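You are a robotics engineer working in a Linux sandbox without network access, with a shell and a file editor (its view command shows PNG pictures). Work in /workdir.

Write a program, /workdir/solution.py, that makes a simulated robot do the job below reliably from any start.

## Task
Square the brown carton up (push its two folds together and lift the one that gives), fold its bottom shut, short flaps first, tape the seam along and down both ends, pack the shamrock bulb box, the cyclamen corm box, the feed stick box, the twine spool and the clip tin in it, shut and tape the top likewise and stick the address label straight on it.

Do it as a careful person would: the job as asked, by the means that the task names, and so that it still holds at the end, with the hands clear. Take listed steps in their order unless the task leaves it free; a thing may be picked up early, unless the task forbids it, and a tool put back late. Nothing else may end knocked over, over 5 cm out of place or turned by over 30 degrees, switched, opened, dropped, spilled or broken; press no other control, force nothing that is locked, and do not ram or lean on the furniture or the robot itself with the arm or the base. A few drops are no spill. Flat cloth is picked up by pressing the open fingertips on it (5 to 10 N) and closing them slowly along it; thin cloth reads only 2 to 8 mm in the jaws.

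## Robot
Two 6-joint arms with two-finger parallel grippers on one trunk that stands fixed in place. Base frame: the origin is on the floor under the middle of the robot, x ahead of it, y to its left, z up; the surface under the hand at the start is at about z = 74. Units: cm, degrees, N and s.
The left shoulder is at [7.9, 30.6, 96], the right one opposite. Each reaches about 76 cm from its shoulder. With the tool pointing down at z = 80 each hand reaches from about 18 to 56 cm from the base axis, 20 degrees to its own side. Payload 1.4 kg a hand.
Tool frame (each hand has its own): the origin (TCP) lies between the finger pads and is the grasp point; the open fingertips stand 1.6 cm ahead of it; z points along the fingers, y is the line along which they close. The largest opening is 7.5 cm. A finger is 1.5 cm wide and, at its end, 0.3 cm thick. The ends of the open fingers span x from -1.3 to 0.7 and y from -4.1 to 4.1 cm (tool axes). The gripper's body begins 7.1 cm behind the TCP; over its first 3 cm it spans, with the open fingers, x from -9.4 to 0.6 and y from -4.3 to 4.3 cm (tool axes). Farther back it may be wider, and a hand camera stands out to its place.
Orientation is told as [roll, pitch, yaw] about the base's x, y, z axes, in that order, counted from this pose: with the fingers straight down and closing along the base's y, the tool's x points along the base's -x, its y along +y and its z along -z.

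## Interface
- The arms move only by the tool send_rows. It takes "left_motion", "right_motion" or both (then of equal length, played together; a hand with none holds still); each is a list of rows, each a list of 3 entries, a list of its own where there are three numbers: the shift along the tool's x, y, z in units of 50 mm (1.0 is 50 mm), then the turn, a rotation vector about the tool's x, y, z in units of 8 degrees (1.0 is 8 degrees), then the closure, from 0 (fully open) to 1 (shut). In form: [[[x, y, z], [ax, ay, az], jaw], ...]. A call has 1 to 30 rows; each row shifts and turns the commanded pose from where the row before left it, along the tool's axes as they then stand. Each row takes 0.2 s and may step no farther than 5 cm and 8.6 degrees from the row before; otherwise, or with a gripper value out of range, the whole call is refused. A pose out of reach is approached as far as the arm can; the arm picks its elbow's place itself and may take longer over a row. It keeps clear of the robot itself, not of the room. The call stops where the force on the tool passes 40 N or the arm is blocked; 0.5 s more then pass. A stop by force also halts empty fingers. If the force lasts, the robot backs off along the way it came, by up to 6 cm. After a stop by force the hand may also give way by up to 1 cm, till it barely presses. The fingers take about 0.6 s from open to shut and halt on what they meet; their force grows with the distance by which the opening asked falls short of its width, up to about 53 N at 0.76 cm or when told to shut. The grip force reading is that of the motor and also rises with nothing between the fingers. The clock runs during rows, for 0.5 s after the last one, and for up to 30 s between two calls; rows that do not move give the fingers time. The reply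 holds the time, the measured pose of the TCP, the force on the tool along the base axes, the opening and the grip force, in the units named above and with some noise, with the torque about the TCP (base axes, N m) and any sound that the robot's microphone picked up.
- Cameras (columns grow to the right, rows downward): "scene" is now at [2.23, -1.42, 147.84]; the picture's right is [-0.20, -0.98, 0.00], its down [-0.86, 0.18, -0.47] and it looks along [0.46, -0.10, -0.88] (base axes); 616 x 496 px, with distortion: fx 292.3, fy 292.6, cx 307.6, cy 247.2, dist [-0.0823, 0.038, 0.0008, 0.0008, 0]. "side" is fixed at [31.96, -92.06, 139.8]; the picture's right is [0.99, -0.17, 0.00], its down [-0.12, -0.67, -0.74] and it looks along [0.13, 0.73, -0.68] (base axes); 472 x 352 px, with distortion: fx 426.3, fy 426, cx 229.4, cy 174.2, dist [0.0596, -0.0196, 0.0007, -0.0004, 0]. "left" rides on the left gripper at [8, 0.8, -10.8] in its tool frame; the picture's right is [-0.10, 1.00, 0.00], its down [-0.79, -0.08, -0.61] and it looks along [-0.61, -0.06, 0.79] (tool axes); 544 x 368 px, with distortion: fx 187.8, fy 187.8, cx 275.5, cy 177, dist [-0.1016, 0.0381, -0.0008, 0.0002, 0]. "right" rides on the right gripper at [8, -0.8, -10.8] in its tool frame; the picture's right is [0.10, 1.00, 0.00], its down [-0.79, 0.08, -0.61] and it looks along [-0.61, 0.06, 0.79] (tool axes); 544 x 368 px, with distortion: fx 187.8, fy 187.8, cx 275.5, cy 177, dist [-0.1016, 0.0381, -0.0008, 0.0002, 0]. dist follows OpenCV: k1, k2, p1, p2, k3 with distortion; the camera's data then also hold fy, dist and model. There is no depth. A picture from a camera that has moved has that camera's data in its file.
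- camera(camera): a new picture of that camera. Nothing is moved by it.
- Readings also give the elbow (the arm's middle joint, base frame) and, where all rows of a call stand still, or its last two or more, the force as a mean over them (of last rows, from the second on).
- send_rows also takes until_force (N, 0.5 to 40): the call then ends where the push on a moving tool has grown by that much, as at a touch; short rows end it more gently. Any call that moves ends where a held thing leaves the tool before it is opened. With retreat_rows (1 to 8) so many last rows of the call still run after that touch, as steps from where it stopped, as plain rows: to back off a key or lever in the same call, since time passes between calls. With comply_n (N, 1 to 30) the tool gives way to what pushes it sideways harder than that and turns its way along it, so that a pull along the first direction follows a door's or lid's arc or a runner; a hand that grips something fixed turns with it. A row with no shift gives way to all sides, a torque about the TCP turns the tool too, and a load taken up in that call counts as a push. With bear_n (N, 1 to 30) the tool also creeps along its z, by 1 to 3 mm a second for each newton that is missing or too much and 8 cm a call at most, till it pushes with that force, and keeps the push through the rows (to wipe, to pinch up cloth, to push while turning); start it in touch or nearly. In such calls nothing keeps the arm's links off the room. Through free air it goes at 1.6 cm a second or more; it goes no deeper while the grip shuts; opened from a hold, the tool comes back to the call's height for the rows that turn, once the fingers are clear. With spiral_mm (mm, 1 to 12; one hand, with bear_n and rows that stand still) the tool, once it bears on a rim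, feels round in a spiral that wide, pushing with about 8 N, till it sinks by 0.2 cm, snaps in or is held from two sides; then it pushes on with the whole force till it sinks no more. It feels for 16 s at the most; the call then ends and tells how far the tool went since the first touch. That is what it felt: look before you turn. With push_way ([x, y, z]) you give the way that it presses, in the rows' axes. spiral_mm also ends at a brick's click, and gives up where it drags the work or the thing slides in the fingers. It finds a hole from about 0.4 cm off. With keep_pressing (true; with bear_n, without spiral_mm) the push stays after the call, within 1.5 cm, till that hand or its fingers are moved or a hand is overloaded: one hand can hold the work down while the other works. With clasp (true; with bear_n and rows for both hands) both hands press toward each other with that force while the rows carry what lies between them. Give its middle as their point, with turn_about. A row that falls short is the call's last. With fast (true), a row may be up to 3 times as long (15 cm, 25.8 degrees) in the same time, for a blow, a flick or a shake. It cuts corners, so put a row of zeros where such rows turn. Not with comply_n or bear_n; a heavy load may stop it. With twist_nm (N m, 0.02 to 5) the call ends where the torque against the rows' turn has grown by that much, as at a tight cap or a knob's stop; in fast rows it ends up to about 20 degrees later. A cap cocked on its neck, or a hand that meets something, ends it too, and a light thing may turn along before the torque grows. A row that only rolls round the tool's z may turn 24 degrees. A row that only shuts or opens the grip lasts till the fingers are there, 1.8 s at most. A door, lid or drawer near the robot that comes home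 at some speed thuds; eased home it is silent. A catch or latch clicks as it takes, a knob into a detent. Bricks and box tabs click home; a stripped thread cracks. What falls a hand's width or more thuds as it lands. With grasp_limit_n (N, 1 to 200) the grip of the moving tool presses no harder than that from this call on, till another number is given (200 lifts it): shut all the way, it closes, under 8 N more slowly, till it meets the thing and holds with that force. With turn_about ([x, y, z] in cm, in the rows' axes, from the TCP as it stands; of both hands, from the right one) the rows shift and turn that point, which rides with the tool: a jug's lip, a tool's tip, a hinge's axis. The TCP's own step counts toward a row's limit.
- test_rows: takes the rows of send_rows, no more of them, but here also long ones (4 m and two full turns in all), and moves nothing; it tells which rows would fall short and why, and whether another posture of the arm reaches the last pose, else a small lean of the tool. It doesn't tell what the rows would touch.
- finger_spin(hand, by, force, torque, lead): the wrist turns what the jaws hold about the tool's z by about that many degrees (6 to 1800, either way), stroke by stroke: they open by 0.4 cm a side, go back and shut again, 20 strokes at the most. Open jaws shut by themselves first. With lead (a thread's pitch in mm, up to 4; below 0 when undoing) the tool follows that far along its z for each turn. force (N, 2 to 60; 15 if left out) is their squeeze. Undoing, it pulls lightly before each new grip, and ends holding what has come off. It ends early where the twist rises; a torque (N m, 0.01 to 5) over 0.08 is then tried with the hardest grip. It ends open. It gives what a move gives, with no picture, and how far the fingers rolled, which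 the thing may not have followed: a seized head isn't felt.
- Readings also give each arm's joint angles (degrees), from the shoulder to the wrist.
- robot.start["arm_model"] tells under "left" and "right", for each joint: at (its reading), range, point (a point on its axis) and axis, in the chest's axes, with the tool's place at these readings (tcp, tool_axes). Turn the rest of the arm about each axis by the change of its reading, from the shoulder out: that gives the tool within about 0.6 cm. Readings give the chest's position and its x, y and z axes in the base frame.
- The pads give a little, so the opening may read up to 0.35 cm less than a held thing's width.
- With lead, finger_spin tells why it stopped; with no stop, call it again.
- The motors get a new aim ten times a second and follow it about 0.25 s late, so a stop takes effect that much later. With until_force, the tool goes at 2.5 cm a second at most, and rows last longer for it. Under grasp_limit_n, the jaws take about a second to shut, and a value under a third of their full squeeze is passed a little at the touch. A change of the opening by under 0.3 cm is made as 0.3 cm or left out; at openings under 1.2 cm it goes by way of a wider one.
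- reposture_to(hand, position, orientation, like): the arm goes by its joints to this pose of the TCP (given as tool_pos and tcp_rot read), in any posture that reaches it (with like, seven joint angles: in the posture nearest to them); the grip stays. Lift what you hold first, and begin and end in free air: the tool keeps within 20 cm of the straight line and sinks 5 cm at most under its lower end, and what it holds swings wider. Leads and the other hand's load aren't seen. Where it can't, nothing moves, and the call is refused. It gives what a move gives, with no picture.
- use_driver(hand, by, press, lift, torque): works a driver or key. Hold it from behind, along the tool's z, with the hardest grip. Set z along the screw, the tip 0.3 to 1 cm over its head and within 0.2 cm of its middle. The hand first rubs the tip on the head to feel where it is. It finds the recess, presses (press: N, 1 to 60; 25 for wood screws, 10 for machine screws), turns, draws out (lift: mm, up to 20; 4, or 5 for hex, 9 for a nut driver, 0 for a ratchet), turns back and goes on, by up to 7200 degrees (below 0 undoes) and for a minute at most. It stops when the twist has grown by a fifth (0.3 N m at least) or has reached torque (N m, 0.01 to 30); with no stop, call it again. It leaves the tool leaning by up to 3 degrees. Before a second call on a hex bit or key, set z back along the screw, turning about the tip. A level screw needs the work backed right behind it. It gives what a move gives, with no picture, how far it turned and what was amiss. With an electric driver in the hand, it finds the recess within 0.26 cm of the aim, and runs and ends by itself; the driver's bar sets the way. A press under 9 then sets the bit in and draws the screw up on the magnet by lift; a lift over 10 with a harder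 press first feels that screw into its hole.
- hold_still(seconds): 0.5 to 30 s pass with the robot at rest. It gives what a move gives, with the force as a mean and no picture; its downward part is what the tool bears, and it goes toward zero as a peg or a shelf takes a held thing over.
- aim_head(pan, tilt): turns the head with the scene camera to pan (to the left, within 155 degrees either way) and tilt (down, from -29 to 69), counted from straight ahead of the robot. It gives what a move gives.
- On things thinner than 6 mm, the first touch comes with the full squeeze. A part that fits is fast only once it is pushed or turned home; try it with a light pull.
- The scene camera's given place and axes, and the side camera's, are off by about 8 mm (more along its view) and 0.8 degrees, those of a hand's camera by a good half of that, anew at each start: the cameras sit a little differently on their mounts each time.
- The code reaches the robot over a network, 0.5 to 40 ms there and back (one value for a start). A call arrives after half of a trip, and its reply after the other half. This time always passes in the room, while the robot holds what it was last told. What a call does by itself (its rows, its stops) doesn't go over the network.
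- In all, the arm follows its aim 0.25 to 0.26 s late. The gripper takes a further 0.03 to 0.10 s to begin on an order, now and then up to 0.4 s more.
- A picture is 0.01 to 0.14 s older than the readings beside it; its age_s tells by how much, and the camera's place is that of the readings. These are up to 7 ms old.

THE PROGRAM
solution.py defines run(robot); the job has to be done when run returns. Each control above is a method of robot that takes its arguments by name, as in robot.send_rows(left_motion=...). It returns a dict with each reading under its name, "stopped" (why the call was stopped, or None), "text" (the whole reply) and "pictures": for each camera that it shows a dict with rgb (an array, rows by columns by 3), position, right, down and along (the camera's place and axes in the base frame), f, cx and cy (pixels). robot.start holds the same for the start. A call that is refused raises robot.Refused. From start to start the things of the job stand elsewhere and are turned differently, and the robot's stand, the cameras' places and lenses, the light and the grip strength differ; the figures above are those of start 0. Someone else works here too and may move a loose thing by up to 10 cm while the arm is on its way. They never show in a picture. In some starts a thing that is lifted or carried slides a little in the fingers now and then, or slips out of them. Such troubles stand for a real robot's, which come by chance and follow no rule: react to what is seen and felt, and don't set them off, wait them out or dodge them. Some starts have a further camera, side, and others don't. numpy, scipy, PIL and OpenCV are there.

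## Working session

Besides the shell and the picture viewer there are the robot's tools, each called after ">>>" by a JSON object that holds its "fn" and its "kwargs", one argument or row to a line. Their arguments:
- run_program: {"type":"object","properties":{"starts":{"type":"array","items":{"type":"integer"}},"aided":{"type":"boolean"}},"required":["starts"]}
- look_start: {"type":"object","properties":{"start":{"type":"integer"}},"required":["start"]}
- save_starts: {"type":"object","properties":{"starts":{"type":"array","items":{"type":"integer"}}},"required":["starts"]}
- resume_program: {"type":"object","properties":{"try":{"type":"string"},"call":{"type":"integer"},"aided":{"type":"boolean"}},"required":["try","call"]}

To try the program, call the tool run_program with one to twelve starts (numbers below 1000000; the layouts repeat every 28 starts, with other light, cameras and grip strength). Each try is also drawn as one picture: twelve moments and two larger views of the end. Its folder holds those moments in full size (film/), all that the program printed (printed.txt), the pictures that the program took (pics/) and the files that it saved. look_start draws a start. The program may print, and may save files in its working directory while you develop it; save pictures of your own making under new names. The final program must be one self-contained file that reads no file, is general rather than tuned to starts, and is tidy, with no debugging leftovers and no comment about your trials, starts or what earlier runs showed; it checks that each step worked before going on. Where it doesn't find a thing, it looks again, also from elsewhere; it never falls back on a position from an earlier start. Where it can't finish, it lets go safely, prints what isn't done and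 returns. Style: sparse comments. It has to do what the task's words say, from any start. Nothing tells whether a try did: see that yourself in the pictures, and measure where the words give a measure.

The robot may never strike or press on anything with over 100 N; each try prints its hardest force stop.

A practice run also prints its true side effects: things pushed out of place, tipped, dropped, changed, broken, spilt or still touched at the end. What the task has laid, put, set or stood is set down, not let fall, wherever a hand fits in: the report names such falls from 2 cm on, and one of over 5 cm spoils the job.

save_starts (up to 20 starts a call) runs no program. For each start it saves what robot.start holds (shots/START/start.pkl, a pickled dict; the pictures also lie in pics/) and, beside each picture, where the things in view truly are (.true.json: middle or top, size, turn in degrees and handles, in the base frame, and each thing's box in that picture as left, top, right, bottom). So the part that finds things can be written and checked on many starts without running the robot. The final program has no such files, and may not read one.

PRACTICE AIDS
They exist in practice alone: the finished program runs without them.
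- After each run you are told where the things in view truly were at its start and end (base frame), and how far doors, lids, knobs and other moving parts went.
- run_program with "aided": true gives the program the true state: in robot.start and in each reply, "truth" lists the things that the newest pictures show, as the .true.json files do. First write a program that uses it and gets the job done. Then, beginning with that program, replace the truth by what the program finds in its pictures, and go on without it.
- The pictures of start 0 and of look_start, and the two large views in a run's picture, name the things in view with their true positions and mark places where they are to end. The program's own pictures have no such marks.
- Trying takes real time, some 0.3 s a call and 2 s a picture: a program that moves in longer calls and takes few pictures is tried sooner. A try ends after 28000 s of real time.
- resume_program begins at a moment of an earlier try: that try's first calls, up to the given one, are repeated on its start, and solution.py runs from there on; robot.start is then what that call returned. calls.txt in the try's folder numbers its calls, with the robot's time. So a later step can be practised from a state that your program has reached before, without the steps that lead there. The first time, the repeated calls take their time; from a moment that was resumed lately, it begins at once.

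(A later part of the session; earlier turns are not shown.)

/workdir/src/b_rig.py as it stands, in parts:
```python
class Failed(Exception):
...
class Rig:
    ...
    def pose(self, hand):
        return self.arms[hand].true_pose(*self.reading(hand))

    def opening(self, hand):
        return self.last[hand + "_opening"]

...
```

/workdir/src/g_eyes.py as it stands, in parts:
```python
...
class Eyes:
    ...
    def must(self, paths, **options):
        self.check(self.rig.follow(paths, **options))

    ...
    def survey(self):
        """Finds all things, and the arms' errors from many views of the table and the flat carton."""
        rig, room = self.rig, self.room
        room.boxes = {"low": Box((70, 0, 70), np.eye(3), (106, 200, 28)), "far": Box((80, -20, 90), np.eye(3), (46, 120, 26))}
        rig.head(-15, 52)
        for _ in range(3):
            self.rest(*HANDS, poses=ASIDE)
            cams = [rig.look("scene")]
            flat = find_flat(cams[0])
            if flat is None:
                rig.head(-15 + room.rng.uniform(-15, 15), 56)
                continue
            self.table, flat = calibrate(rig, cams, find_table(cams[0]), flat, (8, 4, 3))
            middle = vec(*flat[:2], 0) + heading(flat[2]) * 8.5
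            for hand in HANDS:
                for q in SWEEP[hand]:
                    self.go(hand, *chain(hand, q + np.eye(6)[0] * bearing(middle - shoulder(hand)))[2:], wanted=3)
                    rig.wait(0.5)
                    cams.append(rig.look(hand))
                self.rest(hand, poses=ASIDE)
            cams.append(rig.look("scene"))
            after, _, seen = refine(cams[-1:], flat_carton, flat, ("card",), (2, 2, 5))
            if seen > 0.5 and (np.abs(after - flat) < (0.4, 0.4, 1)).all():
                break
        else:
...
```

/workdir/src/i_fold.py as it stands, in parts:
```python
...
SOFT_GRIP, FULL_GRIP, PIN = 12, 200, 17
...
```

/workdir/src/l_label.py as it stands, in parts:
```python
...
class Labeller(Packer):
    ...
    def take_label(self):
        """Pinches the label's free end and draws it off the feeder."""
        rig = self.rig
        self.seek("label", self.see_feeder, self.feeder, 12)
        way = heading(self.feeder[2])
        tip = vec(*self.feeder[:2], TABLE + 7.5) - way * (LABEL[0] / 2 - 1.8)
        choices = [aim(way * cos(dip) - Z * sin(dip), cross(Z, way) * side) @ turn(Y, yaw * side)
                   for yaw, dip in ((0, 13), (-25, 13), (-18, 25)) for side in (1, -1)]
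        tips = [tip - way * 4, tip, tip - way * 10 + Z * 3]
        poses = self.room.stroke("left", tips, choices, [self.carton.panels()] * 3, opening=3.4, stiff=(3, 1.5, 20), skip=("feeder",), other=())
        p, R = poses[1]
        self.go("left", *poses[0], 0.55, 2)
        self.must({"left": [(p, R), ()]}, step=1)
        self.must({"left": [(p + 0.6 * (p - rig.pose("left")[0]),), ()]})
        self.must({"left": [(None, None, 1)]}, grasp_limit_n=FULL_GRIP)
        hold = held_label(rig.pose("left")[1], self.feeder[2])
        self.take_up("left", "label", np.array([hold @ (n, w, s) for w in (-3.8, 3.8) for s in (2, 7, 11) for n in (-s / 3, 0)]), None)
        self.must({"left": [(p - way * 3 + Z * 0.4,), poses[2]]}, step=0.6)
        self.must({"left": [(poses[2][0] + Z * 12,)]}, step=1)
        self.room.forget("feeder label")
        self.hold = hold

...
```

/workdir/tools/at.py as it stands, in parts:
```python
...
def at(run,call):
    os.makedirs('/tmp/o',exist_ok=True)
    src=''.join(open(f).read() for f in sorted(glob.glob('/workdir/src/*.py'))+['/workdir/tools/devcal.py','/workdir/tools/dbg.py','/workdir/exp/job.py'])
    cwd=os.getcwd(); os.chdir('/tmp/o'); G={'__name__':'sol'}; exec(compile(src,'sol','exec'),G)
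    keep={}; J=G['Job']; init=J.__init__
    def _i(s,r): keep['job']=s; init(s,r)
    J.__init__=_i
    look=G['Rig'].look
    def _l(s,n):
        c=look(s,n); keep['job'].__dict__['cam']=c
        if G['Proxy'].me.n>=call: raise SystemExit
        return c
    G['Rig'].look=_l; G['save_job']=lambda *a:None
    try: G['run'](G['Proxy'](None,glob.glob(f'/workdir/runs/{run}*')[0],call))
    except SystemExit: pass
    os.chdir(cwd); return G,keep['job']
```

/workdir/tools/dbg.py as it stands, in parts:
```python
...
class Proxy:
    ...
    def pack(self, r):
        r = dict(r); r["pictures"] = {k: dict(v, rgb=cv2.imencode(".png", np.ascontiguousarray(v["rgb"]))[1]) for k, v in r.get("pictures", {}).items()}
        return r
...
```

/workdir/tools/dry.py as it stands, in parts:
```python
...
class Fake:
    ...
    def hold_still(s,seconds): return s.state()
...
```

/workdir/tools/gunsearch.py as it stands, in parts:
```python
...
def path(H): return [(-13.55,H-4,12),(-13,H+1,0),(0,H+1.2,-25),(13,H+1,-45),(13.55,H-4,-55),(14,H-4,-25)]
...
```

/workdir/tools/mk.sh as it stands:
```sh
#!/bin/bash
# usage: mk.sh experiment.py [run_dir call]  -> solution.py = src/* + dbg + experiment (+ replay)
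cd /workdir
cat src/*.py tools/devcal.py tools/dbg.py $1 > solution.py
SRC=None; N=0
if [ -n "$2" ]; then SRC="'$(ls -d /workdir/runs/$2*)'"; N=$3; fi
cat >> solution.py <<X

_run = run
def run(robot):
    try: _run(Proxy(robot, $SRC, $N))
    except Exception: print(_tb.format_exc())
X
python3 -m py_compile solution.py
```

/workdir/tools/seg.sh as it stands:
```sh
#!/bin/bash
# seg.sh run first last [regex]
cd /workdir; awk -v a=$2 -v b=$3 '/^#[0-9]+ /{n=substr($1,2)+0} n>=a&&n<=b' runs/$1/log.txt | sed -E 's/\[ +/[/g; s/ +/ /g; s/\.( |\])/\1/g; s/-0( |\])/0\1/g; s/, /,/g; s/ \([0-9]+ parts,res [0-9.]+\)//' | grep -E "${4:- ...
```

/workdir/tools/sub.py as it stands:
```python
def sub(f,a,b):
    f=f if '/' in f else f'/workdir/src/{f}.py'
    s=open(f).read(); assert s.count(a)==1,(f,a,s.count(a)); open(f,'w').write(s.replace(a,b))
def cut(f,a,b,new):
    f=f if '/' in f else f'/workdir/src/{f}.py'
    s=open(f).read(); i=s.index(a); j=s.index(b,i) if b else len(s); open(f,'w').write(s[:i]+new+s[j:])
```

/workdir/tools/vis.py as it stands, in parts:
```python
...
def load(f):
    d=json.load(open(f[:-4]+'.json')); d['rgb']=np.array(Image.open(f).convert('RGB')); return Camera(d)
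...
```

View /workdir/runs/118_start36/film.png

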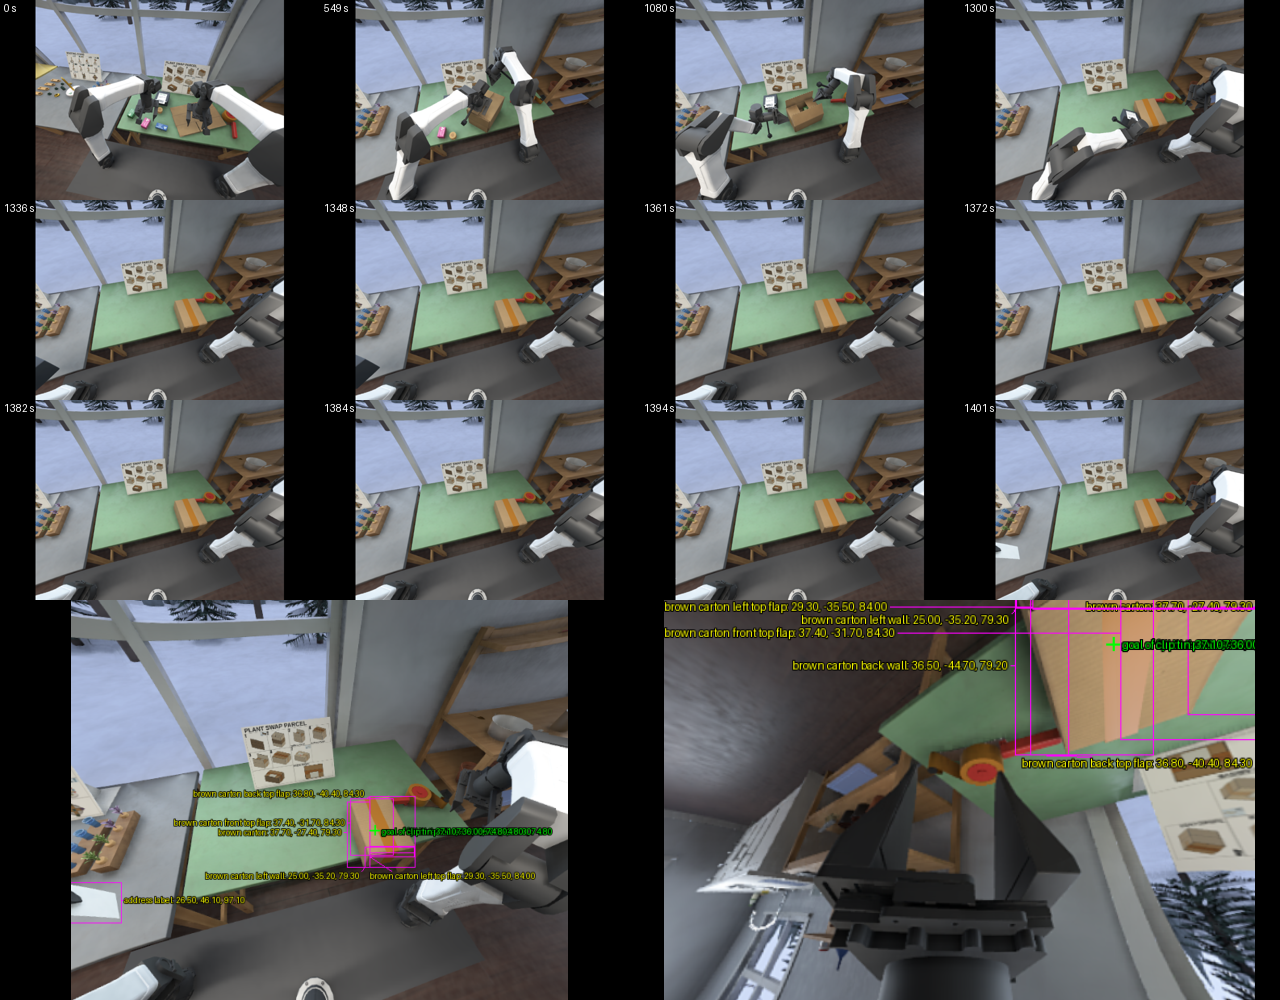

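```bash
cd /workdir && sed -n 1,80p tools/dbg.py; ls runs/*/rec.pkl 2>/dev/null | wc -l; ls runs/11[678]*/rec.pkl; df -h . | tail -1; cat src/b_rig.py
```

```text
# ---- debugging helpers (development only)
import time as _time
np.set_printoptions(precision=2, suppress=True, linewidth=200)
_SKIP = ("_tool_pos","_tcp_rot","_ft_force","_torque","_opening","_gripper_force","_joint angles","_elbow","chest ","head pan","clock","joints allow","mean force","stops so far")
def extra(r):
    return " | ".join(l for l in r["text"].split("\n") if not any(s in l for s in _SKIP))
def show(rig, tag, hands=HANDS):
    r = rig.last
    for h in hands:
        p, R = rig.pose(h)
        print(f"#{Proxy.me.n} {tag} {h[0]} p{p.round(1)} e{(p-rig.goal[h][0]).round(1)} rpy{to_rpy(R).round(0)} er{rotvec(R@rig.goal[h][1].T).round(1)} F{rig.force(h).round(1)} m{margin(h,*rig.reading(h)):.0f} o{rig.opening(h)}")
    e = extra(r)
    if e or r["stopped"]: print("     >>", r["stopped"], e[:400])
def truth(rig, key="carton", full=False):
    out=[]
    for t in Proxy.me.newest.get("truth", []):
        if key in t["name"]:
            n=t["name"].replace("brown carton","C")
            if full: print("   ", t)
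            elif "now" in t: out.append(f"{n.replace(' bottom flap','-B').replace(' top flap','-T')}={t['now']:.0f}")
            else: out.append(f"{n}@{t.get('centre',t.get('top'))} y{t.get('yaw')} t{t.get('tilt')}")
    if out: print("     T:", "; ".join(out))
import builtins as _b
_log = open("log.txt", "w")
def print(*a, **k):
    _b.print(*a, **k, file=_log); _log.flush()
import pickle as _pk, traceback as _tb
class Proxy:
    """Records replies; on a resume, hands the recorded ones back first."""
    def __init__(self, robot, source=None, upto=0):
        self.robot, self.n, self.old, self.upto = robot, 0, [], upto
        self.out = open("rec.pkl", "wb"); self.source=source
        if source:
            with open(source + "/rec.pkl", "rb") as f:
                for _ in range(upto + 1): self.old.append(_pk.load(f))
            self.Refused = robot.Refused if robot else Exception
            self.start = self.unpack(self.old[0][2]); _pk.dump(self.old[0], self.out)
        else:
            self.Refused = robot.Refused
            self.start = robot.start; _pk.dump(("start", {}, self.pack(robot.start)), self.out)
        Proxy.me = self; self.newest = self.start
    def pack(self, r):
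        r = dict(r); r["pictures"] = {k: dict(v, rgb=cv2.imencode(".png", np.ascontiguousarray(v["rgb"]))[1]) for k, v in r.get("pictures", {}).items()}
        return r
    def unpack(self, r):
        r = dict(r); r["pictures"] = {k: dict(v, rgb=cv2.imdecode(v["rgb"], 1)) for k, v in r["pictures"].items()}
        return r
    def __getattr__(self, name):
        def call(**k):
            if self.n < self.upto:
                self.n += 1
                rec = self.old[self.n]
                if rec[0] != name: raise RuntimeError(f"replay differs at {self.n}: {rec[0]} vs {name}")
                for key in k:
                    if key.endswith("motion"):
                        a, b = ([r[0] + r[1] + [r[2]] for r in d.get(key, [])] for d in (k, rec[1]))
                        if np.shape(a) != np.shape(b) or np.abs(np.sum(a, 0) - np.sum(b, 0)).max() > 0.03: print("!! replay rows differ at", self.n)
                _pk.dump(rec, self.out)
                if self.n == self.upto: print("======== live from", self.n)
                self.newest = self.unpack(rec[2]); return self.newest
            if self.robot is None: raise SystemExit("end of record")
            r = getattr(self.robot, name)(**k)
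            self.n += 1
            _pk.dump((name, k, self.pack(r)), self.out); self.out.flush()
            self.newest = r
            return r
        return call

def devcal(rig,start):
    for h in HANDS: rig.arms[h].errors=np.array(DEVCAL[f"{start}{h}"]); rig.sync(h)
def T(name):
    for t in Proxy.me.newest.get("truth", []):
        if t["name"]==name: return t

CAM_AT=vec(8,0,-10.8); CAM_WAY=unit(vec(-.2,0,.98))
def observe(room,hand,eye,target):
    best=None
    for a in range(0,360,10):
        d=unit(target-eye); C=aim(d,turn(d,a)@np.cross(d,Z+vec(.01,0,0))); R=C@aim(CAM_WAY,X).T; p=eye-R@CAM_AT
173
runs/116_start28/rec.pkl
runs/116_start30/rec.pkl
runs/116_start33/rec.pkl
runs/116_start35/rec.pkl
runs/116_start38/rec.pkl
runs/116_start40/rec.pkl
runs/116_start41/rec.pkl
runs/116_start45/rec.pkl
runs/116_start49/rec.pkl
runs/116_start50/rec.pkl
runs/116_start55/rec.pkl
runs/117_start48/rec.pkl
runs/118_start29/rec.pkl
runs/118_start31/rec.pkl
runs/118_start34/rec.pkl
runs/118_start39/rec.pkl
runs/118_start44/rec.pkl
runs/118_start53/rec.pkl
runs/118_start54/rec.pkl
runs/118_start56/rec.pkl
runs/118_start69/rec.pkl
/dev/vda        252G  5.1G   77G   7% /


class Failed(Exception):
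    pass


# Ranges of log(green / red), log(green / blue) and log brightness, counted from the table's colour.
COLOURS = {
    "table": ((-0.12, 0.11), (-0.15, 0.15), (-1.6, 0.45)),
    "green": ((0.12, 1.0), (-0.08, 0.7), (-2.0, 0.6)),
    "pink": ((-1.5, -0.38), (-1.2, -0.27), (-1.5, 1.0)),
    "blue": ((-0.14, 0.8), (-1.3, -0.32), (-2.0, 0.8)),
    "yellow": ((-0.4, -0.1), (0.25, 2.0), (-1.2, 0.9)),
    "tan": ((-0.58, -0.3), (0.0, 0.36), (-1.0, 0.7)),
    "white": ((-0.36, -0.12), (-0.34, -0.03), (0.15, 1.2)),
    "grey": ((-0.36, -0.05), (-0.5, -0.14), (-3.0, 1.2)),
    "card": ((-0.62, -0.24), (-0.08, 0.42), (-1.3, 0.6)),
    "tape": ((-1.2, -0.45), (0.42, 2.0), (-1.6, 0.5)),
    "red": ((-3.0, -0.85), (-0.6, 0.3), (-2.0, 0.5)),
    "warm": ((-3.0, -0.4), (-0.7, 2.0), (-2.0, 1.0)),
}


class Camera:
    def __init__(self, data):
        self.rgb = np.ascontiguousarray(data["rgb"])
        self.pos = np.array(data["position"], float)
        axes = np.column_stack([data["right"], data["down"], data["along"]])
        self.R = Rotation.from_matrix(axes).as_matrix()
        self.K = np.array([[data["f"], 0, data["cx"]], [0, data.get("fy", data["f"]), data["cy"]], [0, 0, 1]])
        self.dist = np.array(data.get("dist", np.zeros(5)), float)
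        self.smooth = cv2.GaussianBlur(self.rgb.astype(np.float32), (0, 0), 0.7) + 4
        red, green, blue = cv2.split(np.log(self.smooth))
        tone = np.dstack([green - red, green - blue, (red + green + blue) / 3])
        table = np.float32((0.23, 0.21, 4.9))
        for wide in ((0.14, 0.26, 1), (0.11, 0.12, 1), (0.1, 0.1, 1)):
            like = tone[(np.abs(tone - table) < wide).all(-1)]
            table = np.median(like, 0) if len(like) > 3000 else table
        self.tone = tone - table

    def mask(self, *colours):
        return np.any([cv2.inRange(self.tone, *zip(*COLOURS[name])) if name in COLOURS else getattr(self, name) for name in colours], 0)

    @cached_property
    def printed(self):
        """Fine white print on green, which blurs to the table's colour."""
        light, table = self.tone[..., 2], self.mask("table")
        grain = cv2.GaussianBlur(np.abs(light - cv2.medianBlur(light, 5)), (0, 0), 1.5)
        return table & (light > -0.25) & (grain > 0.012 + 1.5 * np.median(grain[table]))

    @cached_property
    def sheen(self):
        """Green in glare: of the table's colour, but bluer than the table round it."""
        table = self.mask("table")
        blue = cv2.GaussianBlur(self.tone[..., 0] - self.tone[..., 1], (0, 0), 1.0)
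        around = cv2.medianBlur(np.uint8(np.clip(blue * table * 400 + 128, 0, 255)), 121) / 400 - 0.32
        return cv2.morphologyEx(np.uint8(table & (blue > around + 0.055)), cv2.MORPH_OPEN, np.ones((3, 3))) > 0

    def project(self, points):
        c = (np.asarray(points, float) - self.pos) @ self.R
        depth = np.maximum(c[..., 2], 1e-3)
        x, y = np.clip(c[..., 0] / depth, -4, 4), np.clip(c[..., 1] / depth, -4, 4)
        k1, k2, p1, p2, k3 = self.dist
        r2 = x * x + y * y
        k = np.polyval([k3, k2, k1, 1], np.minimum(r2, 4))
        u = x * k + 2 * p1 * x * y + p2 * (r2 + 2 * x * x)
        v = y * k + p1 * (r2 + 2 * y * y) + 2 * p2 * x * y
        return np.stack([u * self.K[0, 0] + self.K[0, 2], v * self.K[1, 1] + self.K[1, 2]], -1)

    def rays(self, pixels):
        px = np.asarray(pixels, float)
        stop = (cv2.TERM_CRITERIA_COUNT, 20, 0)
        xy = cv2.undistortPointsIter(px.reshape(-1, 1, 2), self.K, self.dist, None, None, stop).reshape(px.shape)
        return np.concatenate([xy, np.ones(px.shape[:-1] + (1,))], -1) @ self.R.T

    def on_plane(self, pixels, point, normal=Z):
        if np.ndim(point) == 0:
            point = Z * point
        d = self.rays(pixels)
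        return self.pos + d * (((point - self.pos) @ normal) / (d @ normal))[..., None]

    def cast(self, points, z):
        """Where the points appear on a level plane."""
        d = points - self.pos
        return self.pos + d * ((z - self.pos[2]) / np.minimum(d[..., 2:], -0.5))


GIVE = np.degrees(1 / vec(80, 80, 80, 10, 10, 10))
SCATTER = np.diag(vec(0.22, 0.22, 0.22, 0.38, 0.38, 0.38) ** 2)
NO_PUSH = (np.zeros(3), np.zeros(3))


class Arm:
    """One arm's errors (joint zeros, base shift, camera mount) and the load that bends it."""

    def __init__(self, hand):
        self.hand = hand
        self.errors = np.zeros(15)
        self.weight = NO_PUSH

    def true_pose(self, p, R, errors=None):
        errors = self.errors if errors is None else errors
        _, _, p, R = chain(self.hand, solve_arm(self.hand, p, R)[0] + errors[:6])
        return p + errors[6:9], R

    def joints(self, p, R):
        return solve_arm(self.hand, p - self.errors[6:9], R)[0]

    def command(self, p, R, push):
        """The pose to ask for so that the tool comes to p, R, pushing with (force, point in the tool)."""
        q = self.joints(p, R)
        torque = np.zeros(6)
        for force, point in (self.weight, (-push[0], push[1])):
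            torque += joint_torques(self.hand, q, p - self.errors[6:9] + R @ point, force)
        return chain(self.hand, q - self.errors[:6] - GIVE * torque)[2:]

    def reach(self, p, R, push=NO_PUSH):
        """How many degrees the nearest joint stays from its limit."""
        plain = margin(self.hand, p - self.errors[6:9], R)
        return plain if plain < -5 else min(plain + 6, margin(self.hand, *self.command(p, R, push)))


class Rig:
    """Turns way points in true coordinates into rows."""

    def __init__(self, robot):
        self.robot = robot
        self.last = robot.start
        self.arms = {h: Arm(h) for h in HANDS}
        self.head_error = np.zeros(6)
        self.heard = ""
        self.cmd = {h: self.reading(h) for h in HANDS}
        self.doubts = {h: (self.cmd[h][0], 0 * SCATTER) for h in HANDS}
        self.goal = {}
        for h in HANDS:
            self.sync(h, 0.0)

    def sync(self, hand, jaw=None):
        self.goal[hand] = [*self.pose(hand), self.goal[hand][2] if jaw is None else jaw, NO_PUSH]

    def settle(self, hand):
        """Near its limits the robot changes its aim, at times without saying so. A Kalman filter follows that from rests in free air."""
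        if self.arms[hand].weight[0].any():
            return
        (p0, R0), (p, R), (at, doubt) = self.cmd[hand], self.reading(hand), self.doubts[hand]
        lever = np.eye(6)
        lever[:3, 3:] = np.radians(np.cross(np.eye(3), p - at)).T
        doubt, miss = lever @ doubt @ lever.T + 0.025 * SCATTER, np.r_[p - p0, rotvec(R @ R0.T)]
        if miss @ np.linalg.solve(doubt + SCATTER, miss) > 22:
            doubt = doubt + 25 * SCATTER
        gain = doubt @ np.linalg.inv(doubt + SCATTER)
        self.cmd[hand] = p0 + gain[:3] @ miss, from_rotvec(gain[3:] @ miss) @ R0
        self.doubts[hand] = p, doubt - gain @ doubt

    def reading(self, hand):
        return np.array(self.last[hand + "_tool_pos"], float), rpy(*self.last[hand + "_tcp_rot"])

    def pose(self, hand):
        return self.arms[hand].true_pose(*self.reading(hand))

    def opening(self, hand):
        return self.last[hand + "_opening"]

    def force(self, hand):
        return np.array(self.last.get(hand + "_mean force", self.last[hand + "_ft_force"]), float)

    def look(self, name):
        cam = Camera(self.robot.camera(camera=name)["pictures"][name])
        cam.name, cam.given = name, (cam.pos, cam.R)
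        if name in HANDS:
            cam.reading, cam.opening = self.reading(name), self.opening(name)
        return self.place(cam)

    def place(self, cam, errors=None):
        pos, R = cam.given
        if cam.name in HANDS:
            errors = self.arms[cam.name].errors if errors is None else errors
            p0, R0 = cam.reading
            p1, R1 = self.arms[cam.name].true_pose(p0, R0, errors)
            cam.pos = p1 + R1 @ (R0.T @ (pos - p0) + errors[12:])
            cam.R = R1 @ from_rotvec(errors[9:12]) @ R0.T @ R
        elif cam.name == "scene":
            errors = self.head_error if errors is None else errors
            cam.pos, cam.R = pos + R @ errors[3:], R @ from_rotvec(errors[:3])
        return cam

    def wait(self, seconds):
        self.last = self.robot.hold_still(seconds=seconds)

    def head(self, pan, tilt):
        self.last = self.robot.aim_head(pan=float(pan), tilt=float(tilt))

    def follow(self, paths, step=3.0, spin=7.0, **options):
        """paths: for each hand a list of (position, axes, jaw, push); None keeps the value before."""
        now = {h: self.goal[h] for h in paths}
        tracks = {h: [] for h in paths}
        for i in range(max(map(len, paths.values()))):
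            goal, count = {}, 1
            for h, path in paths.items():
                given = (tuple(path[i]) if i < len(path) else ()) + (None,) * 4
                goal[h] = [now[h][k] if given[k] is None else given[k] for k in range(4)]
                far = max(np.linalg.norm(goal[h][0] - now[h][0]), np.linalg.norm(goal[h][0] - now[h][0] + 0.4 * (goal[h][3][0] - now[h][3][0]))) / step
                round_ = np.linalg.norm(rotvec(now[h][1].T @ goal[h][1])) / spin
                count = max(count, int(np.ceil(max(far, round_) - 1e-6)))
            for h in paths:
                (p0, R0, _, f0), (p1, R1, jaw, f1) = now[h], goal[h]
                twist = rotvec(R0.T @ R1)
                for s in np.arange(1, count + 1) / count:
                    push = (f0[0] + (f1[0] - f0[0]) * s, f1[1] if f1[0].any() else f0[1])
                    tracks[h].append([p0 + (p1 - p0) * s, R0 @ from_rotvec(twist * s), jaw, push])
                now[h] = goal[h]
        return self.play(tracks, options)

    def play(self, tracks, options):
        """Gives False where the arms were stopped, or fell well short of a pose."""
        rows, stations = {h: [] for h in tracks}, []
        at = {h: self.cmd[h] for h in tracks}
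        length = len(next(iter(tracks.values())))
        for i in range(length):
            to = {h: reachable(h, *self.arms[h].command(t[i][0], t[i][1], t[i][3]), t[i][3][1]) for h, t in tracks.items()}
            shift, twist = {h: to[h][0] - at[h][0] for h in tracks}, {h: rotvec(at[h][1].T @ to[h][1]) for h in tracks}
            count = int(max(max(np.linalg.norm(shift[h]) / 4.9, np.linalg.norm(twist[h]) / 8.4) for h in tracks)) + 1
            for _ in range(count):
                for h, (p, R) in at.items():
                    rows[h].append([(R.T @ shift[h] / count / 5).tolist(), (twist[h] / count / 8).tolist(), float(tracks[h][i][2])])
                at = {h: (p + shift[h] / count, R @ from_rotvec(twist[h] / count)) for h, (p, R) in at.items()}
                stations.append((i, at))
            at = to
        chunk = int(np.ceil(len(stations) / np.ceil(len(stations) / 30)))
        for i in range(0, len(stations), chunk):
            self.last = self.robot.send_rows(**{h + "_motion": r[i:i + chunk] for h, r in rows.items()}, **options)
            self.heard += self.last.get("heard", "")
            if self.last["stopped"] or "out of reach" in self.last["text"]:
                short = re.search(r"row (\d+): [^;]*; short by ([\d.]+) cm and ([\d.]+) degrees", self.last["text"])
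                row, far, askew = map(float, short.groups()) if short and not self.last["stopped"] else (1, np.inf, np.inf)
                done, asked = stations[i + int(row) - 1]
                for h in HANDS if self.last["stopped"] else tracks:
                    p, R = self.reading(h)
                    pressing = h in asked and np.linalg.norm(asked[h][0] - p) > far + 0.7
                    self.cmd[h], self.doubts[h] = asked[h] if pressing else (p, R), (p, 10 * SCATTER)
                for h in tracks:
                    self.sync(h, rows[h][i:i + chunk][-1][2])
                if far > 2.5 or askew > 10:
                    return False
                return self.play({h: t[done + 1:] for h, t in tracks.items()}, options) if done + 1 < length else self.arrive(tracks)
        self.cmd.update(at)
        return self.arrive(tracks)

    def arrive(self, tracks):
        self.goal.update({h: track[-1] for h, track in tracks.items()})
        return True

    def move(self, hand, p=None, R=None, jaw=None, push=None, **options):
        return self.follow({hand: [(p, R, jaw, push)]}, **options)
```

```bash
cd /workdir && python3 - <<'E'
import sys; sys.path.insert(0,'tools')
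from sub import *
sub('/workdir/tools/dbg.py','''            with open(source + "/rec.pkl", "rb") as f:
                for _ in range(upto + 1): self.old.append(_pk.load(f))
''','''            try:
                with open(source + "/rec.pkl", "rb") as f:
                    for _ in range(upto + 1): self.old.append(_pk.load(f))
            except FileNotFoundError: self.old = [("hold_still", {}, self.pack(robot.hold_still(seconds=0.5)))] * (upto + 1)
''')
sub('l_label','''        """Pinches the label's free end and draws it off the feeder."""''','''        """Pinches the label's free end, short of the feeder's lip, and draws it off."""''')
sub('l_label','''        self.must({"left": [(p, R), ()]}, step=1)
        self.must({"left": [(p + 0.6 * (p - rig.pose("left")[0]),), ()]})
        self.must({"left": [(None, None, 1)]}, grasp_limit_n=FULL_GRIP)
        hold =''','''        for _ in range(3):
            self.must({"left": [(p, R), ()]}, step=1)
            self.must({"left": [(p + 0.6 * (p - rig.pose("left")[0]),), ()]})
            self.must({"left": [(None, None, 1)]}, grasp_limit_n=FULL_GRIP)
            if rig.opening("left") < 0.1:
                break
            self.must({"left": [(None, None, 0.55)]})
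            p = p - way * 0.8
        else:
            self.must({"left": [poses[0]]}, step=1)
            raise Failed("the jaws shut on more than the label")
        hold =''')
E
tools/mk.sh exp/job.py 118_start36 492 && echo ok; W=200 tools/seg.sh 118_start37 48 600 "SEE|Troub|STEP|>>" | cut -c1-170 | head -90
```

```text
ok
#50 SEE shamrock bulb box by left: [37.8 1.1 76 ] y-28 TRUE [37.9,1.1,76.0] y152.0 t0
#59 SEE feed stick box by left: [41.2 12.9 75.2] y34 TRUE [41.3,13.0,75.2] y34.0 t0
#70 SEE slide<open_up carton [39.5 -27.4 74.5] way -73.5 shear 2 fits 0.35/0.03
#77 SEE slide<open_up carton [38.2 -24.6 74.5] way -85.7 shear 2 fits 0.61/0.00
#81 SEE square<open_up carton [38.2 -24.7 74.5] way -85.7 shear 2 fits 0.60/0.00
#92 SEE see_tube<square carton [38 -24.6 74.7] way -86.2 shear 3 fits 0.64/0.00 0.61/0.00
#96 SEE square<open_up carton [38.1 -24.5 74.7] way -86.2 shear 3 fits 0.62/0.00
#107 SEE see_tube<square carton [38.1 -24.6 74.7] way -86.2 shear 3 fits 0.64/0.00 0.62/0.00
#111 SEE slide<open_up carton [38 -24.5 74.7] way -85.8 shear 3 fits 0.39/0.00
#117 SEE slide<open_up carton [38.3 -21.7 74.5] way -85.0 shear 2 fits 0.61/0.01
#121 SEE square<open_up carton [38.3 -21.7 74.5] way -85.0 shear 2 fits 0.61/0.01
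#136 SEE see_tube<square carton [38.5 -22.1 74.7] way -85.0 shear 3 fits 0.67/0.00 0.66/0.00
#141 SEE slide<open_up carton [38.5 -22.1 74.7] way -85.0 shear 3 fits 0.52/0.01
#147 SEE slide<open_up carton [35.3 -21.8 74.5] way -84.6 shear 2 fits 0.54/0.00
#149 SEE shamrock bulb box by left: [30 14.7 76 ] y59 TRUE [30.1,14.9,76.0] y-120.0 t0
#159 SEE square<open_up carton [35.3 -21.9 74.5] way -84.6 shear 2 fits 0.49/0.00
#174 SEE see_tube<square carton [36 -22.9 75.1] way -84.2 shear 6 fits 0.46/0.02 0.57/0.02
#178 SEE square<open_up carton [36 -22.9 75.1] way -84.2 shear 6 fits 0.57/0.03
#189 SEE see_tube<square carton [36 -22.8 75.1] way -84.4 shear 6 fits 0.46/0.01 0.56/0.02
#193 SEE square<open_up carton [36 -22.8 75.1] way -84.4 shear 6 fits 0.56/0.02
#204 SEE see_tube<square carton [36 -22.3 75.1] way -84.7 shear 6 fits 0.46/0.01 0.57/0.02
#208 SEE square<open_up carton [36 -22.3 75.1] way -84.7 shear 6 fits 0.57/0.02
#219 SEE see_tube<square carton [36 -22 75.1] way -85.0 shear 6 fits 0.46/0.00 0.57/0.02
Trouble in squaring the carton: the carton does not open.
#224 SEE see_tube<find_carton carton [36 -21.9 75.1] way -85.0 shear 6 fits 0.56/0.02 0.48/0.01 0.26/0.26 0.44/0.22 0.28/0.41
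#229 SEE see_tube<find_carton carton [36 -21.9 75.1] way -85.0 shear 6 fits 0.57/0.01 0.53/0.00 0.27/0.13 0.43/0.22 0.25/0.43
#230 SEE gun by scene: [50.1 -54.6 6.3] TRUE [50.1,-54.7,76.9] y7.0 t0
#230 SEE shamrock bulb box by scene: [29.3 17.2 76 ] y80 TRUE [29.6,16.9,76.0] y80.0 t0
#230 SEE cyclamen corm box by scene: [30 28.3 76 ] y11 TRUE [30.2,27.9,76.0] y-170.0 t0
#230 SEE feed stick box by scene: [39.7 17.5 75.2] y-80 TRUE [40.0,17.1,75.2] y-80.0 t0
#230 SEE twine spool by scene: [52 25.3 75.9] y0 TRUE [52.2,25.0,75.9] y-69.0 t0
#230 SEE clip tin by scene: [62.6 22.2 75.5] y0 TRUE [62.5,21.8,75.5] y86.0 t0
#234 SEE square<open_up carton [36 -21.9 75.1] way -85.0 shear 6 fits 0.57/0.01
#245 SEE see_tube<square carton [36.1 -21.5 75.1] way -85.4 shear 6 fits 0.47/0.01 0.57/0.02
#249 SEE square<open_up carton [36 -21.5 75.1] way -85.4 shear 6 fits 0.57/0.03
#260 SEE see_tube<square carton [36 -20.8 75.1] way -86.5 shear 6 fits 0.47/0.01 0.57/0.02
#264 SEE square<open_up carton [36 -20.8 75.1] way -86.5 shear 6 fits 0.57/0.02
#275 SEE see_tube<square carton [36 -20.7 75.1] way -86.8 shear 6 fits 0.50/0.00 0.57/0.01
#279 SEE square<open_up carton [36 -20.6 75.1] way -86.8 shear 6 fits 0.56/0.01
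#290 SEE see_tube<square carton [36 -20.7 75.1] way -86.8 shear 6 fits 0.50/0.00 0.57/0.01
#294 SEE square<open_up carton [36 -20.6 75.1] way -86.8 shear 6 fits 0.57/0.01
#305 SEE see_tube<square carton [36.1 -18.9 74.5] way -92.4 shear 2 fits 0.26/0.04 0.46/0.00
#309 SEE feed stick box by left: [40.2 17.5 75.2] y-80 TRUE [40.0,17.1,75.2] y-80.0 t0
#319 SEE square<open_up carton [36.1 -19 74.5] way -92.0 shear 2 fits 0.49/0.00
 >> #329 right hand out of reach,approached as far as the arm can: row 5 (row 5: the arm would meet the robot's body; short by 0.5 cm and 1.0 degrees)
 >> #330 right hand out of reach,approached as far as the arm can: row 1 (row 1: the arm would meet the robot's body; short by 0.7 cm and 2.0 degrees)
 >> #331 right hand out of reach,approached as far as the arm can: row 1 (row 1: the arm would meet the robot's body; short by 0.6 cm and 2.0 degrees)
 >> #332 right hand out of reach,approached as far as the arm can: row 1 (row 1: the arm would meet the robot's body; short by 0.6 cm and 2.0 degrees)
 >> #333 right hand out of reach,approached as far as the arm can: row 1 (row 1: the arm would meet the robot's body; short by 0.5 cm and 1.0 degrees)
 >> #334 right hand out of reach,approached as far as the arm can: row 1 (row 1: the arm would meet the robot's body; short by 0.6 cm and 2.0 degrees)
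 >> #335 right hand out of reach,approached as far as the arm can: row 1 (row 1: the arm would meet the robot's body; short by 0.6 cm and 2.0 degrees)
 >> #336 right hand out of reach,approached as far as the arm can: row 1 (row 1: the arm would meet the robot's body; short by 0.6 cm and 2.0 degrees)
 >> #337 right hand out of reach,approached as far as the arm can: row 1 (row 1: the arm would meet the robot's body; short by 0.6 cm and 2.0 degrees)
 >> #338 right hand out of reach,approached as far as the arm can: row 1 (row 1: the arm would meet the robot's body; short by 0.5 cm and 2.0 degrees)
 >> #339 right hand out of reach,approached as far as the arm can: row 1 (row 1: the arm would meet the robot's body; short by 0.6 cm and 2.0 degrees)
#344 SEE see_tube<square carton [38.4 -17.2 74.8] way -89.6 shear 4 fits 0.69/0.01 0.69/0.02
#348 SEE square<open_up carton [38.5 -17.2 74.8] way -89.6 shear 4 fits 0.71/0.02
#363 SEE see_tube<square carton [36.3 -11.4 75.1] way -97.4 shear 6 fits 0.21/0.01 0.61/0.01
#367 SEE feed stick box by left: [39.7 22 75.2] y59 TRUE [39.8,22.0,75.2] y60.0 t0
#377 SEE square<open_up carton [36.1 -11.4 75.1] way -97.8 shear 6 fits 0.58/0.01
#392 SEE see_tube<square carton [36.1 -11.4 75.1] way -97.9 shear 6 fits 0.33/0.00 0.59/0.01
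#396 SEE square<open_up carton [36 -11.4 75.3] way -98.0 shear 7 fits 0.57/0.01
#411 SEE see_tube<square carton [36.1 -11.4 75.1] way -97.9 shear 6 fits 0.42/0.00 0.57/0.01
#415 SEE square<open_up carton [36.1 -11.4 75.1] way -97.9 shear 6 fits 0.58/0.01
#430 SEE see_tube<square carton [36.1 -11.4 75.1] way -97.9 shear 6 fits 0.38/0.00 0.58/0.01
Trouble in squaring the carton: the carton does not open.
#435 SEE see_tube<find_carton carton [36.1 -11.4 75.1] way -97.9 shear 6 fits 0.58/0.01 0.55/0.00 0.59/0.25 0.42/0.06 0.20/0.40
#440 SEE see_tube<find_carton carton [36.1 -11.4 75.1] way -97.9 shear 6 fits 0.59/0.01 0.55/0.00 0.56/0.00 0.42/0.06 0.20/0.41
#441 SEE gun by scene: [50.1 -54.6 6.3] TRUE [50.1,-54.7,76.9] y7.0 t0
#441 SEE shamrock bulb box by scene: [29.3 17.2 76 ] y81 TRUE [29.6,16.9,76.0] y80.0 t0
#441 SEE cyclamen corm box by scene: [30 28.3 76 ] y11 TRUE [30.2,27.9,76.0] y-170.0 t0
#441 SEE feed stick box by scene: [42.6 27.6 75.2] y75 TRUE [42.4,27.3,75.2] y80.0 t0
#441 SEE twine spool by scene: [52 25.3 75.9] y0 TRUE [52.2,25.0,75.9] y-69.0 t0
#441 SEE clip tin by scene: [62.6 22.1 75.5] y0 TRUE [62.5,21.8,75.5] y86.0 t0
#444 SEE square<open_up carton [36.1 -11.4 75.1] way -97.9 shear 6 fits 0.57/0.01
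#459 SEE see_tube<square carton [36.1 -11.5 75.1] way -97.9 shear 6 fits 0.42/0.00 0.58/0.01
#463 SEE square<open_up carton [35.9 -11.5 74.5] way -98.0 shear 2 fits 0.52/0.00
#466 SEE square<open_up carton [35.9 -11.4 74.5] way -97.9 shear 2 fits 0.53/0.00
#481 SEE see_tube<square carton [35.4 -9.6 76.8] way -101.6 shear 18 fits 0.61/0.00 0.57/0.00
#494 SEE see_tube<square carton [36.1 -6.8 80.4] way -108.5 shear 45 fits 0.39/0.22 0.73/0.00 0.17/0.49
#497 SEE shamrock bulb box by left: [29.9 18.4 76 ] y81 TRUE [29.7,18.3,76.0] y81.0 t0
#506 SEE feed stick box by left: [42.4 27.2 75.2] y80 TRUE [42.4,27.3,75.2] y80.0 t0
#515 SEE twine spool by left: [51.9 24.8 75.9] y0 TRUE [52.2,25.0,75.9] y-69.0 t0
#526 SEE square<open_up carton [36.1 -6.8 80.4] way -108.4 shear 45 fits 0.75/0.00
#539 SEE see_tube<square carton [35.5 -8.2 82.8] way -112.0 shear 86 fits 0.61/0.02 0.61/0.11 0.20/0.37
=== STEP 2 standing the carton up at call 539 clock 1149 cpu 50
#544 SEE carry<bring carton [35.6 -8.2 82.8] way -112.1 shear 86 fits 0.58/0.00
#553 SEE carry<bring carton [44.1 -17 82.8] way -92.8 shear 87 fits 0.67/0.00
#557 SEE carry<stand carton [44.1 -17 82.8] way -92.8 shear 87 fits 0.69/0.00
#566 SEE carry<stand carton [43.2 -16.9 87.7] way -87.5 shear 85 fits 0.73/0.02 0.46/0.23
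```

>>> {"fn": "resume_program", "kwargs": {
  "try": "118_start36",
  "call": 492,
  "aided": true
}}

```text
start 36: the program ran to its end; ended at 1389 s after 48 calls; force stops 0; side effects: none; picture: runs/119_start36/film.png
truly, at the start (base frame, cm): brown carton middle [48.2, -15.7, 74.2], turned -67.0 degrees; shamrock bulb box middle [43.4, 31.4, 76.0], turned -11.0 degrees; brown carton inside top [44.1, -17.4, 82.8], turned -67.0 degrees; cyclamen corm box middle [36.6, 17.3, 76.0], turned 165.0 degrees; feed stick box middle [36.3, 4.6, 75.2], turned 81.0 degrees; twine spool middle [50.9, 8.7, 75.9], turned 70.0 degrees; clip tin middle [54.5, 25.5, 75.5], turned -22.0 degrees; address label middle [60.2, 8.6, 81.5], turned -95.0 degrees; brown carton left bottom flap middle [38.5, -16.0, 74.9], turned to 0.0 degrees (shut 90.0, open 0.0); brown carton front bottom flap middle [39.6, -19.4, 74.2], turned to 0.0 degrees (shut 90.0, open 0.0); brown carton left wall middle [46.8, -12.5, 74.9], turned to 2.0 degrees (shut 90.0, open 0.0); brown carton back bottom flap middle [46.2, -35.0, 75.2], turned to 0.0 degrees (shut 90.0, open 0.0); brown carton left top flap middle [55.1, -9.0, 74.9], turned to 0.0 degrees (shut 90.0, open 0.0); brown carton front top flap middle [56.8, -12.1, 74.2], turned to 0.0 degrees (shut 90.0, open 0.0); label feeder middle [62.8, 8.4, 77.7], turned -95.0 degrees; brown carton back wall middle [54.8, -31.4, 75.2], turned to 178.0 degrees (shut 90.0, open 0.0)
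truly, at the end (base frame, cm): brown carton middle [49.8, -12.4, 79.2], turned -42.0 degrees; shamrock bulb box middle [50.8, -19.8, 76.7], turned -42.0 degrees; brown carton inside top [44.0, -18.8, 74.8], turned -42.0 degrees; cyclamen corm box middle [47.0, -24.7, 76.7], turned 139.0 degrees; feed stick box middle [42.4, -11.4, 75.9], turned -38.0 degrees; twine spool middle [38.3, -16.5, 76.6], turned -171.0 degrees; clip tin middle [42.4, -18.2, 77.0], turned 51.0 degrees; address label middle [40.3, -20.4, 84.5], turned -130.0 degrees; brown carton back wall middle [38.2, -25.2, 79.3], turned to 90.0 degrees (shut 90.0, open 0.0); brown carton back top flap middle [41.1, -22.0, 84.3], turned to 90.2 degrees (shut 90.0, open 0.0); red tape gun middle [52.3, -51.6, 76.9], turned -12.0 degrees; spider plantlet middle [49.9, 68.3, 79.8], turned 90.0 degrees; brown carton right top flap middle [49.8, -24.1, 83.9], turned to 90.0 degrees (shut 90.0, open 0.0); brown carton back bottom flap middle [41.0, -22.0, 74.2], turned to 89.8 degrees (shut 90.0, open 0.0); spider plantlet middle [56.9, 68.3, 79.8], turned 90.0 degrees; brown carton left top flap middle [38.2, -13.5, 83.9], turned to 90.0 degrees (shut 90.0, open 0.0)
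truly, parts that move: brown carton left bottom flap turns from 90 (shut) to 0 (open) degrees: 0 at the start, 0 to 132.9 on the way, 89.7 at the end; brown carton front bottom flap turns from 90 (shut) to 0 (open) degrees: 0 at the start, -0.4 to 90.3 on the way, 89.8 at the end; brown carton left wall turns from 90 (shut) to 0 (open) degrees: 2 at the start, 2 to 135 on the way, 90 at the end; brown carton back bottom flap turns from 90 (shut) to 0 (open) degrees: 0 at the start, 0 to 90.3 on the way, 89.8 at the end; brown carton left top flap turns from 90 (shut) to 0 (open) degrees: 0 at the start, 0 to 127.9 on the way, 90 at the end; brown carton front top flap turns from 90 (shut) to 0 (open) degrees: 0 at the start, -0.5 to 90.3 on the way, 90.2 at the end; brown carton back wall turns from 90 (shut) to 0 (open) degrees: 178 at the start, 45 to 178 on the way, 90 at the end; brown carton right bottom flap turns from 90 (shut) to 0 (open) degrees: -0 at the start, -0 to 129.2 on the way, 89.7 at the end
```

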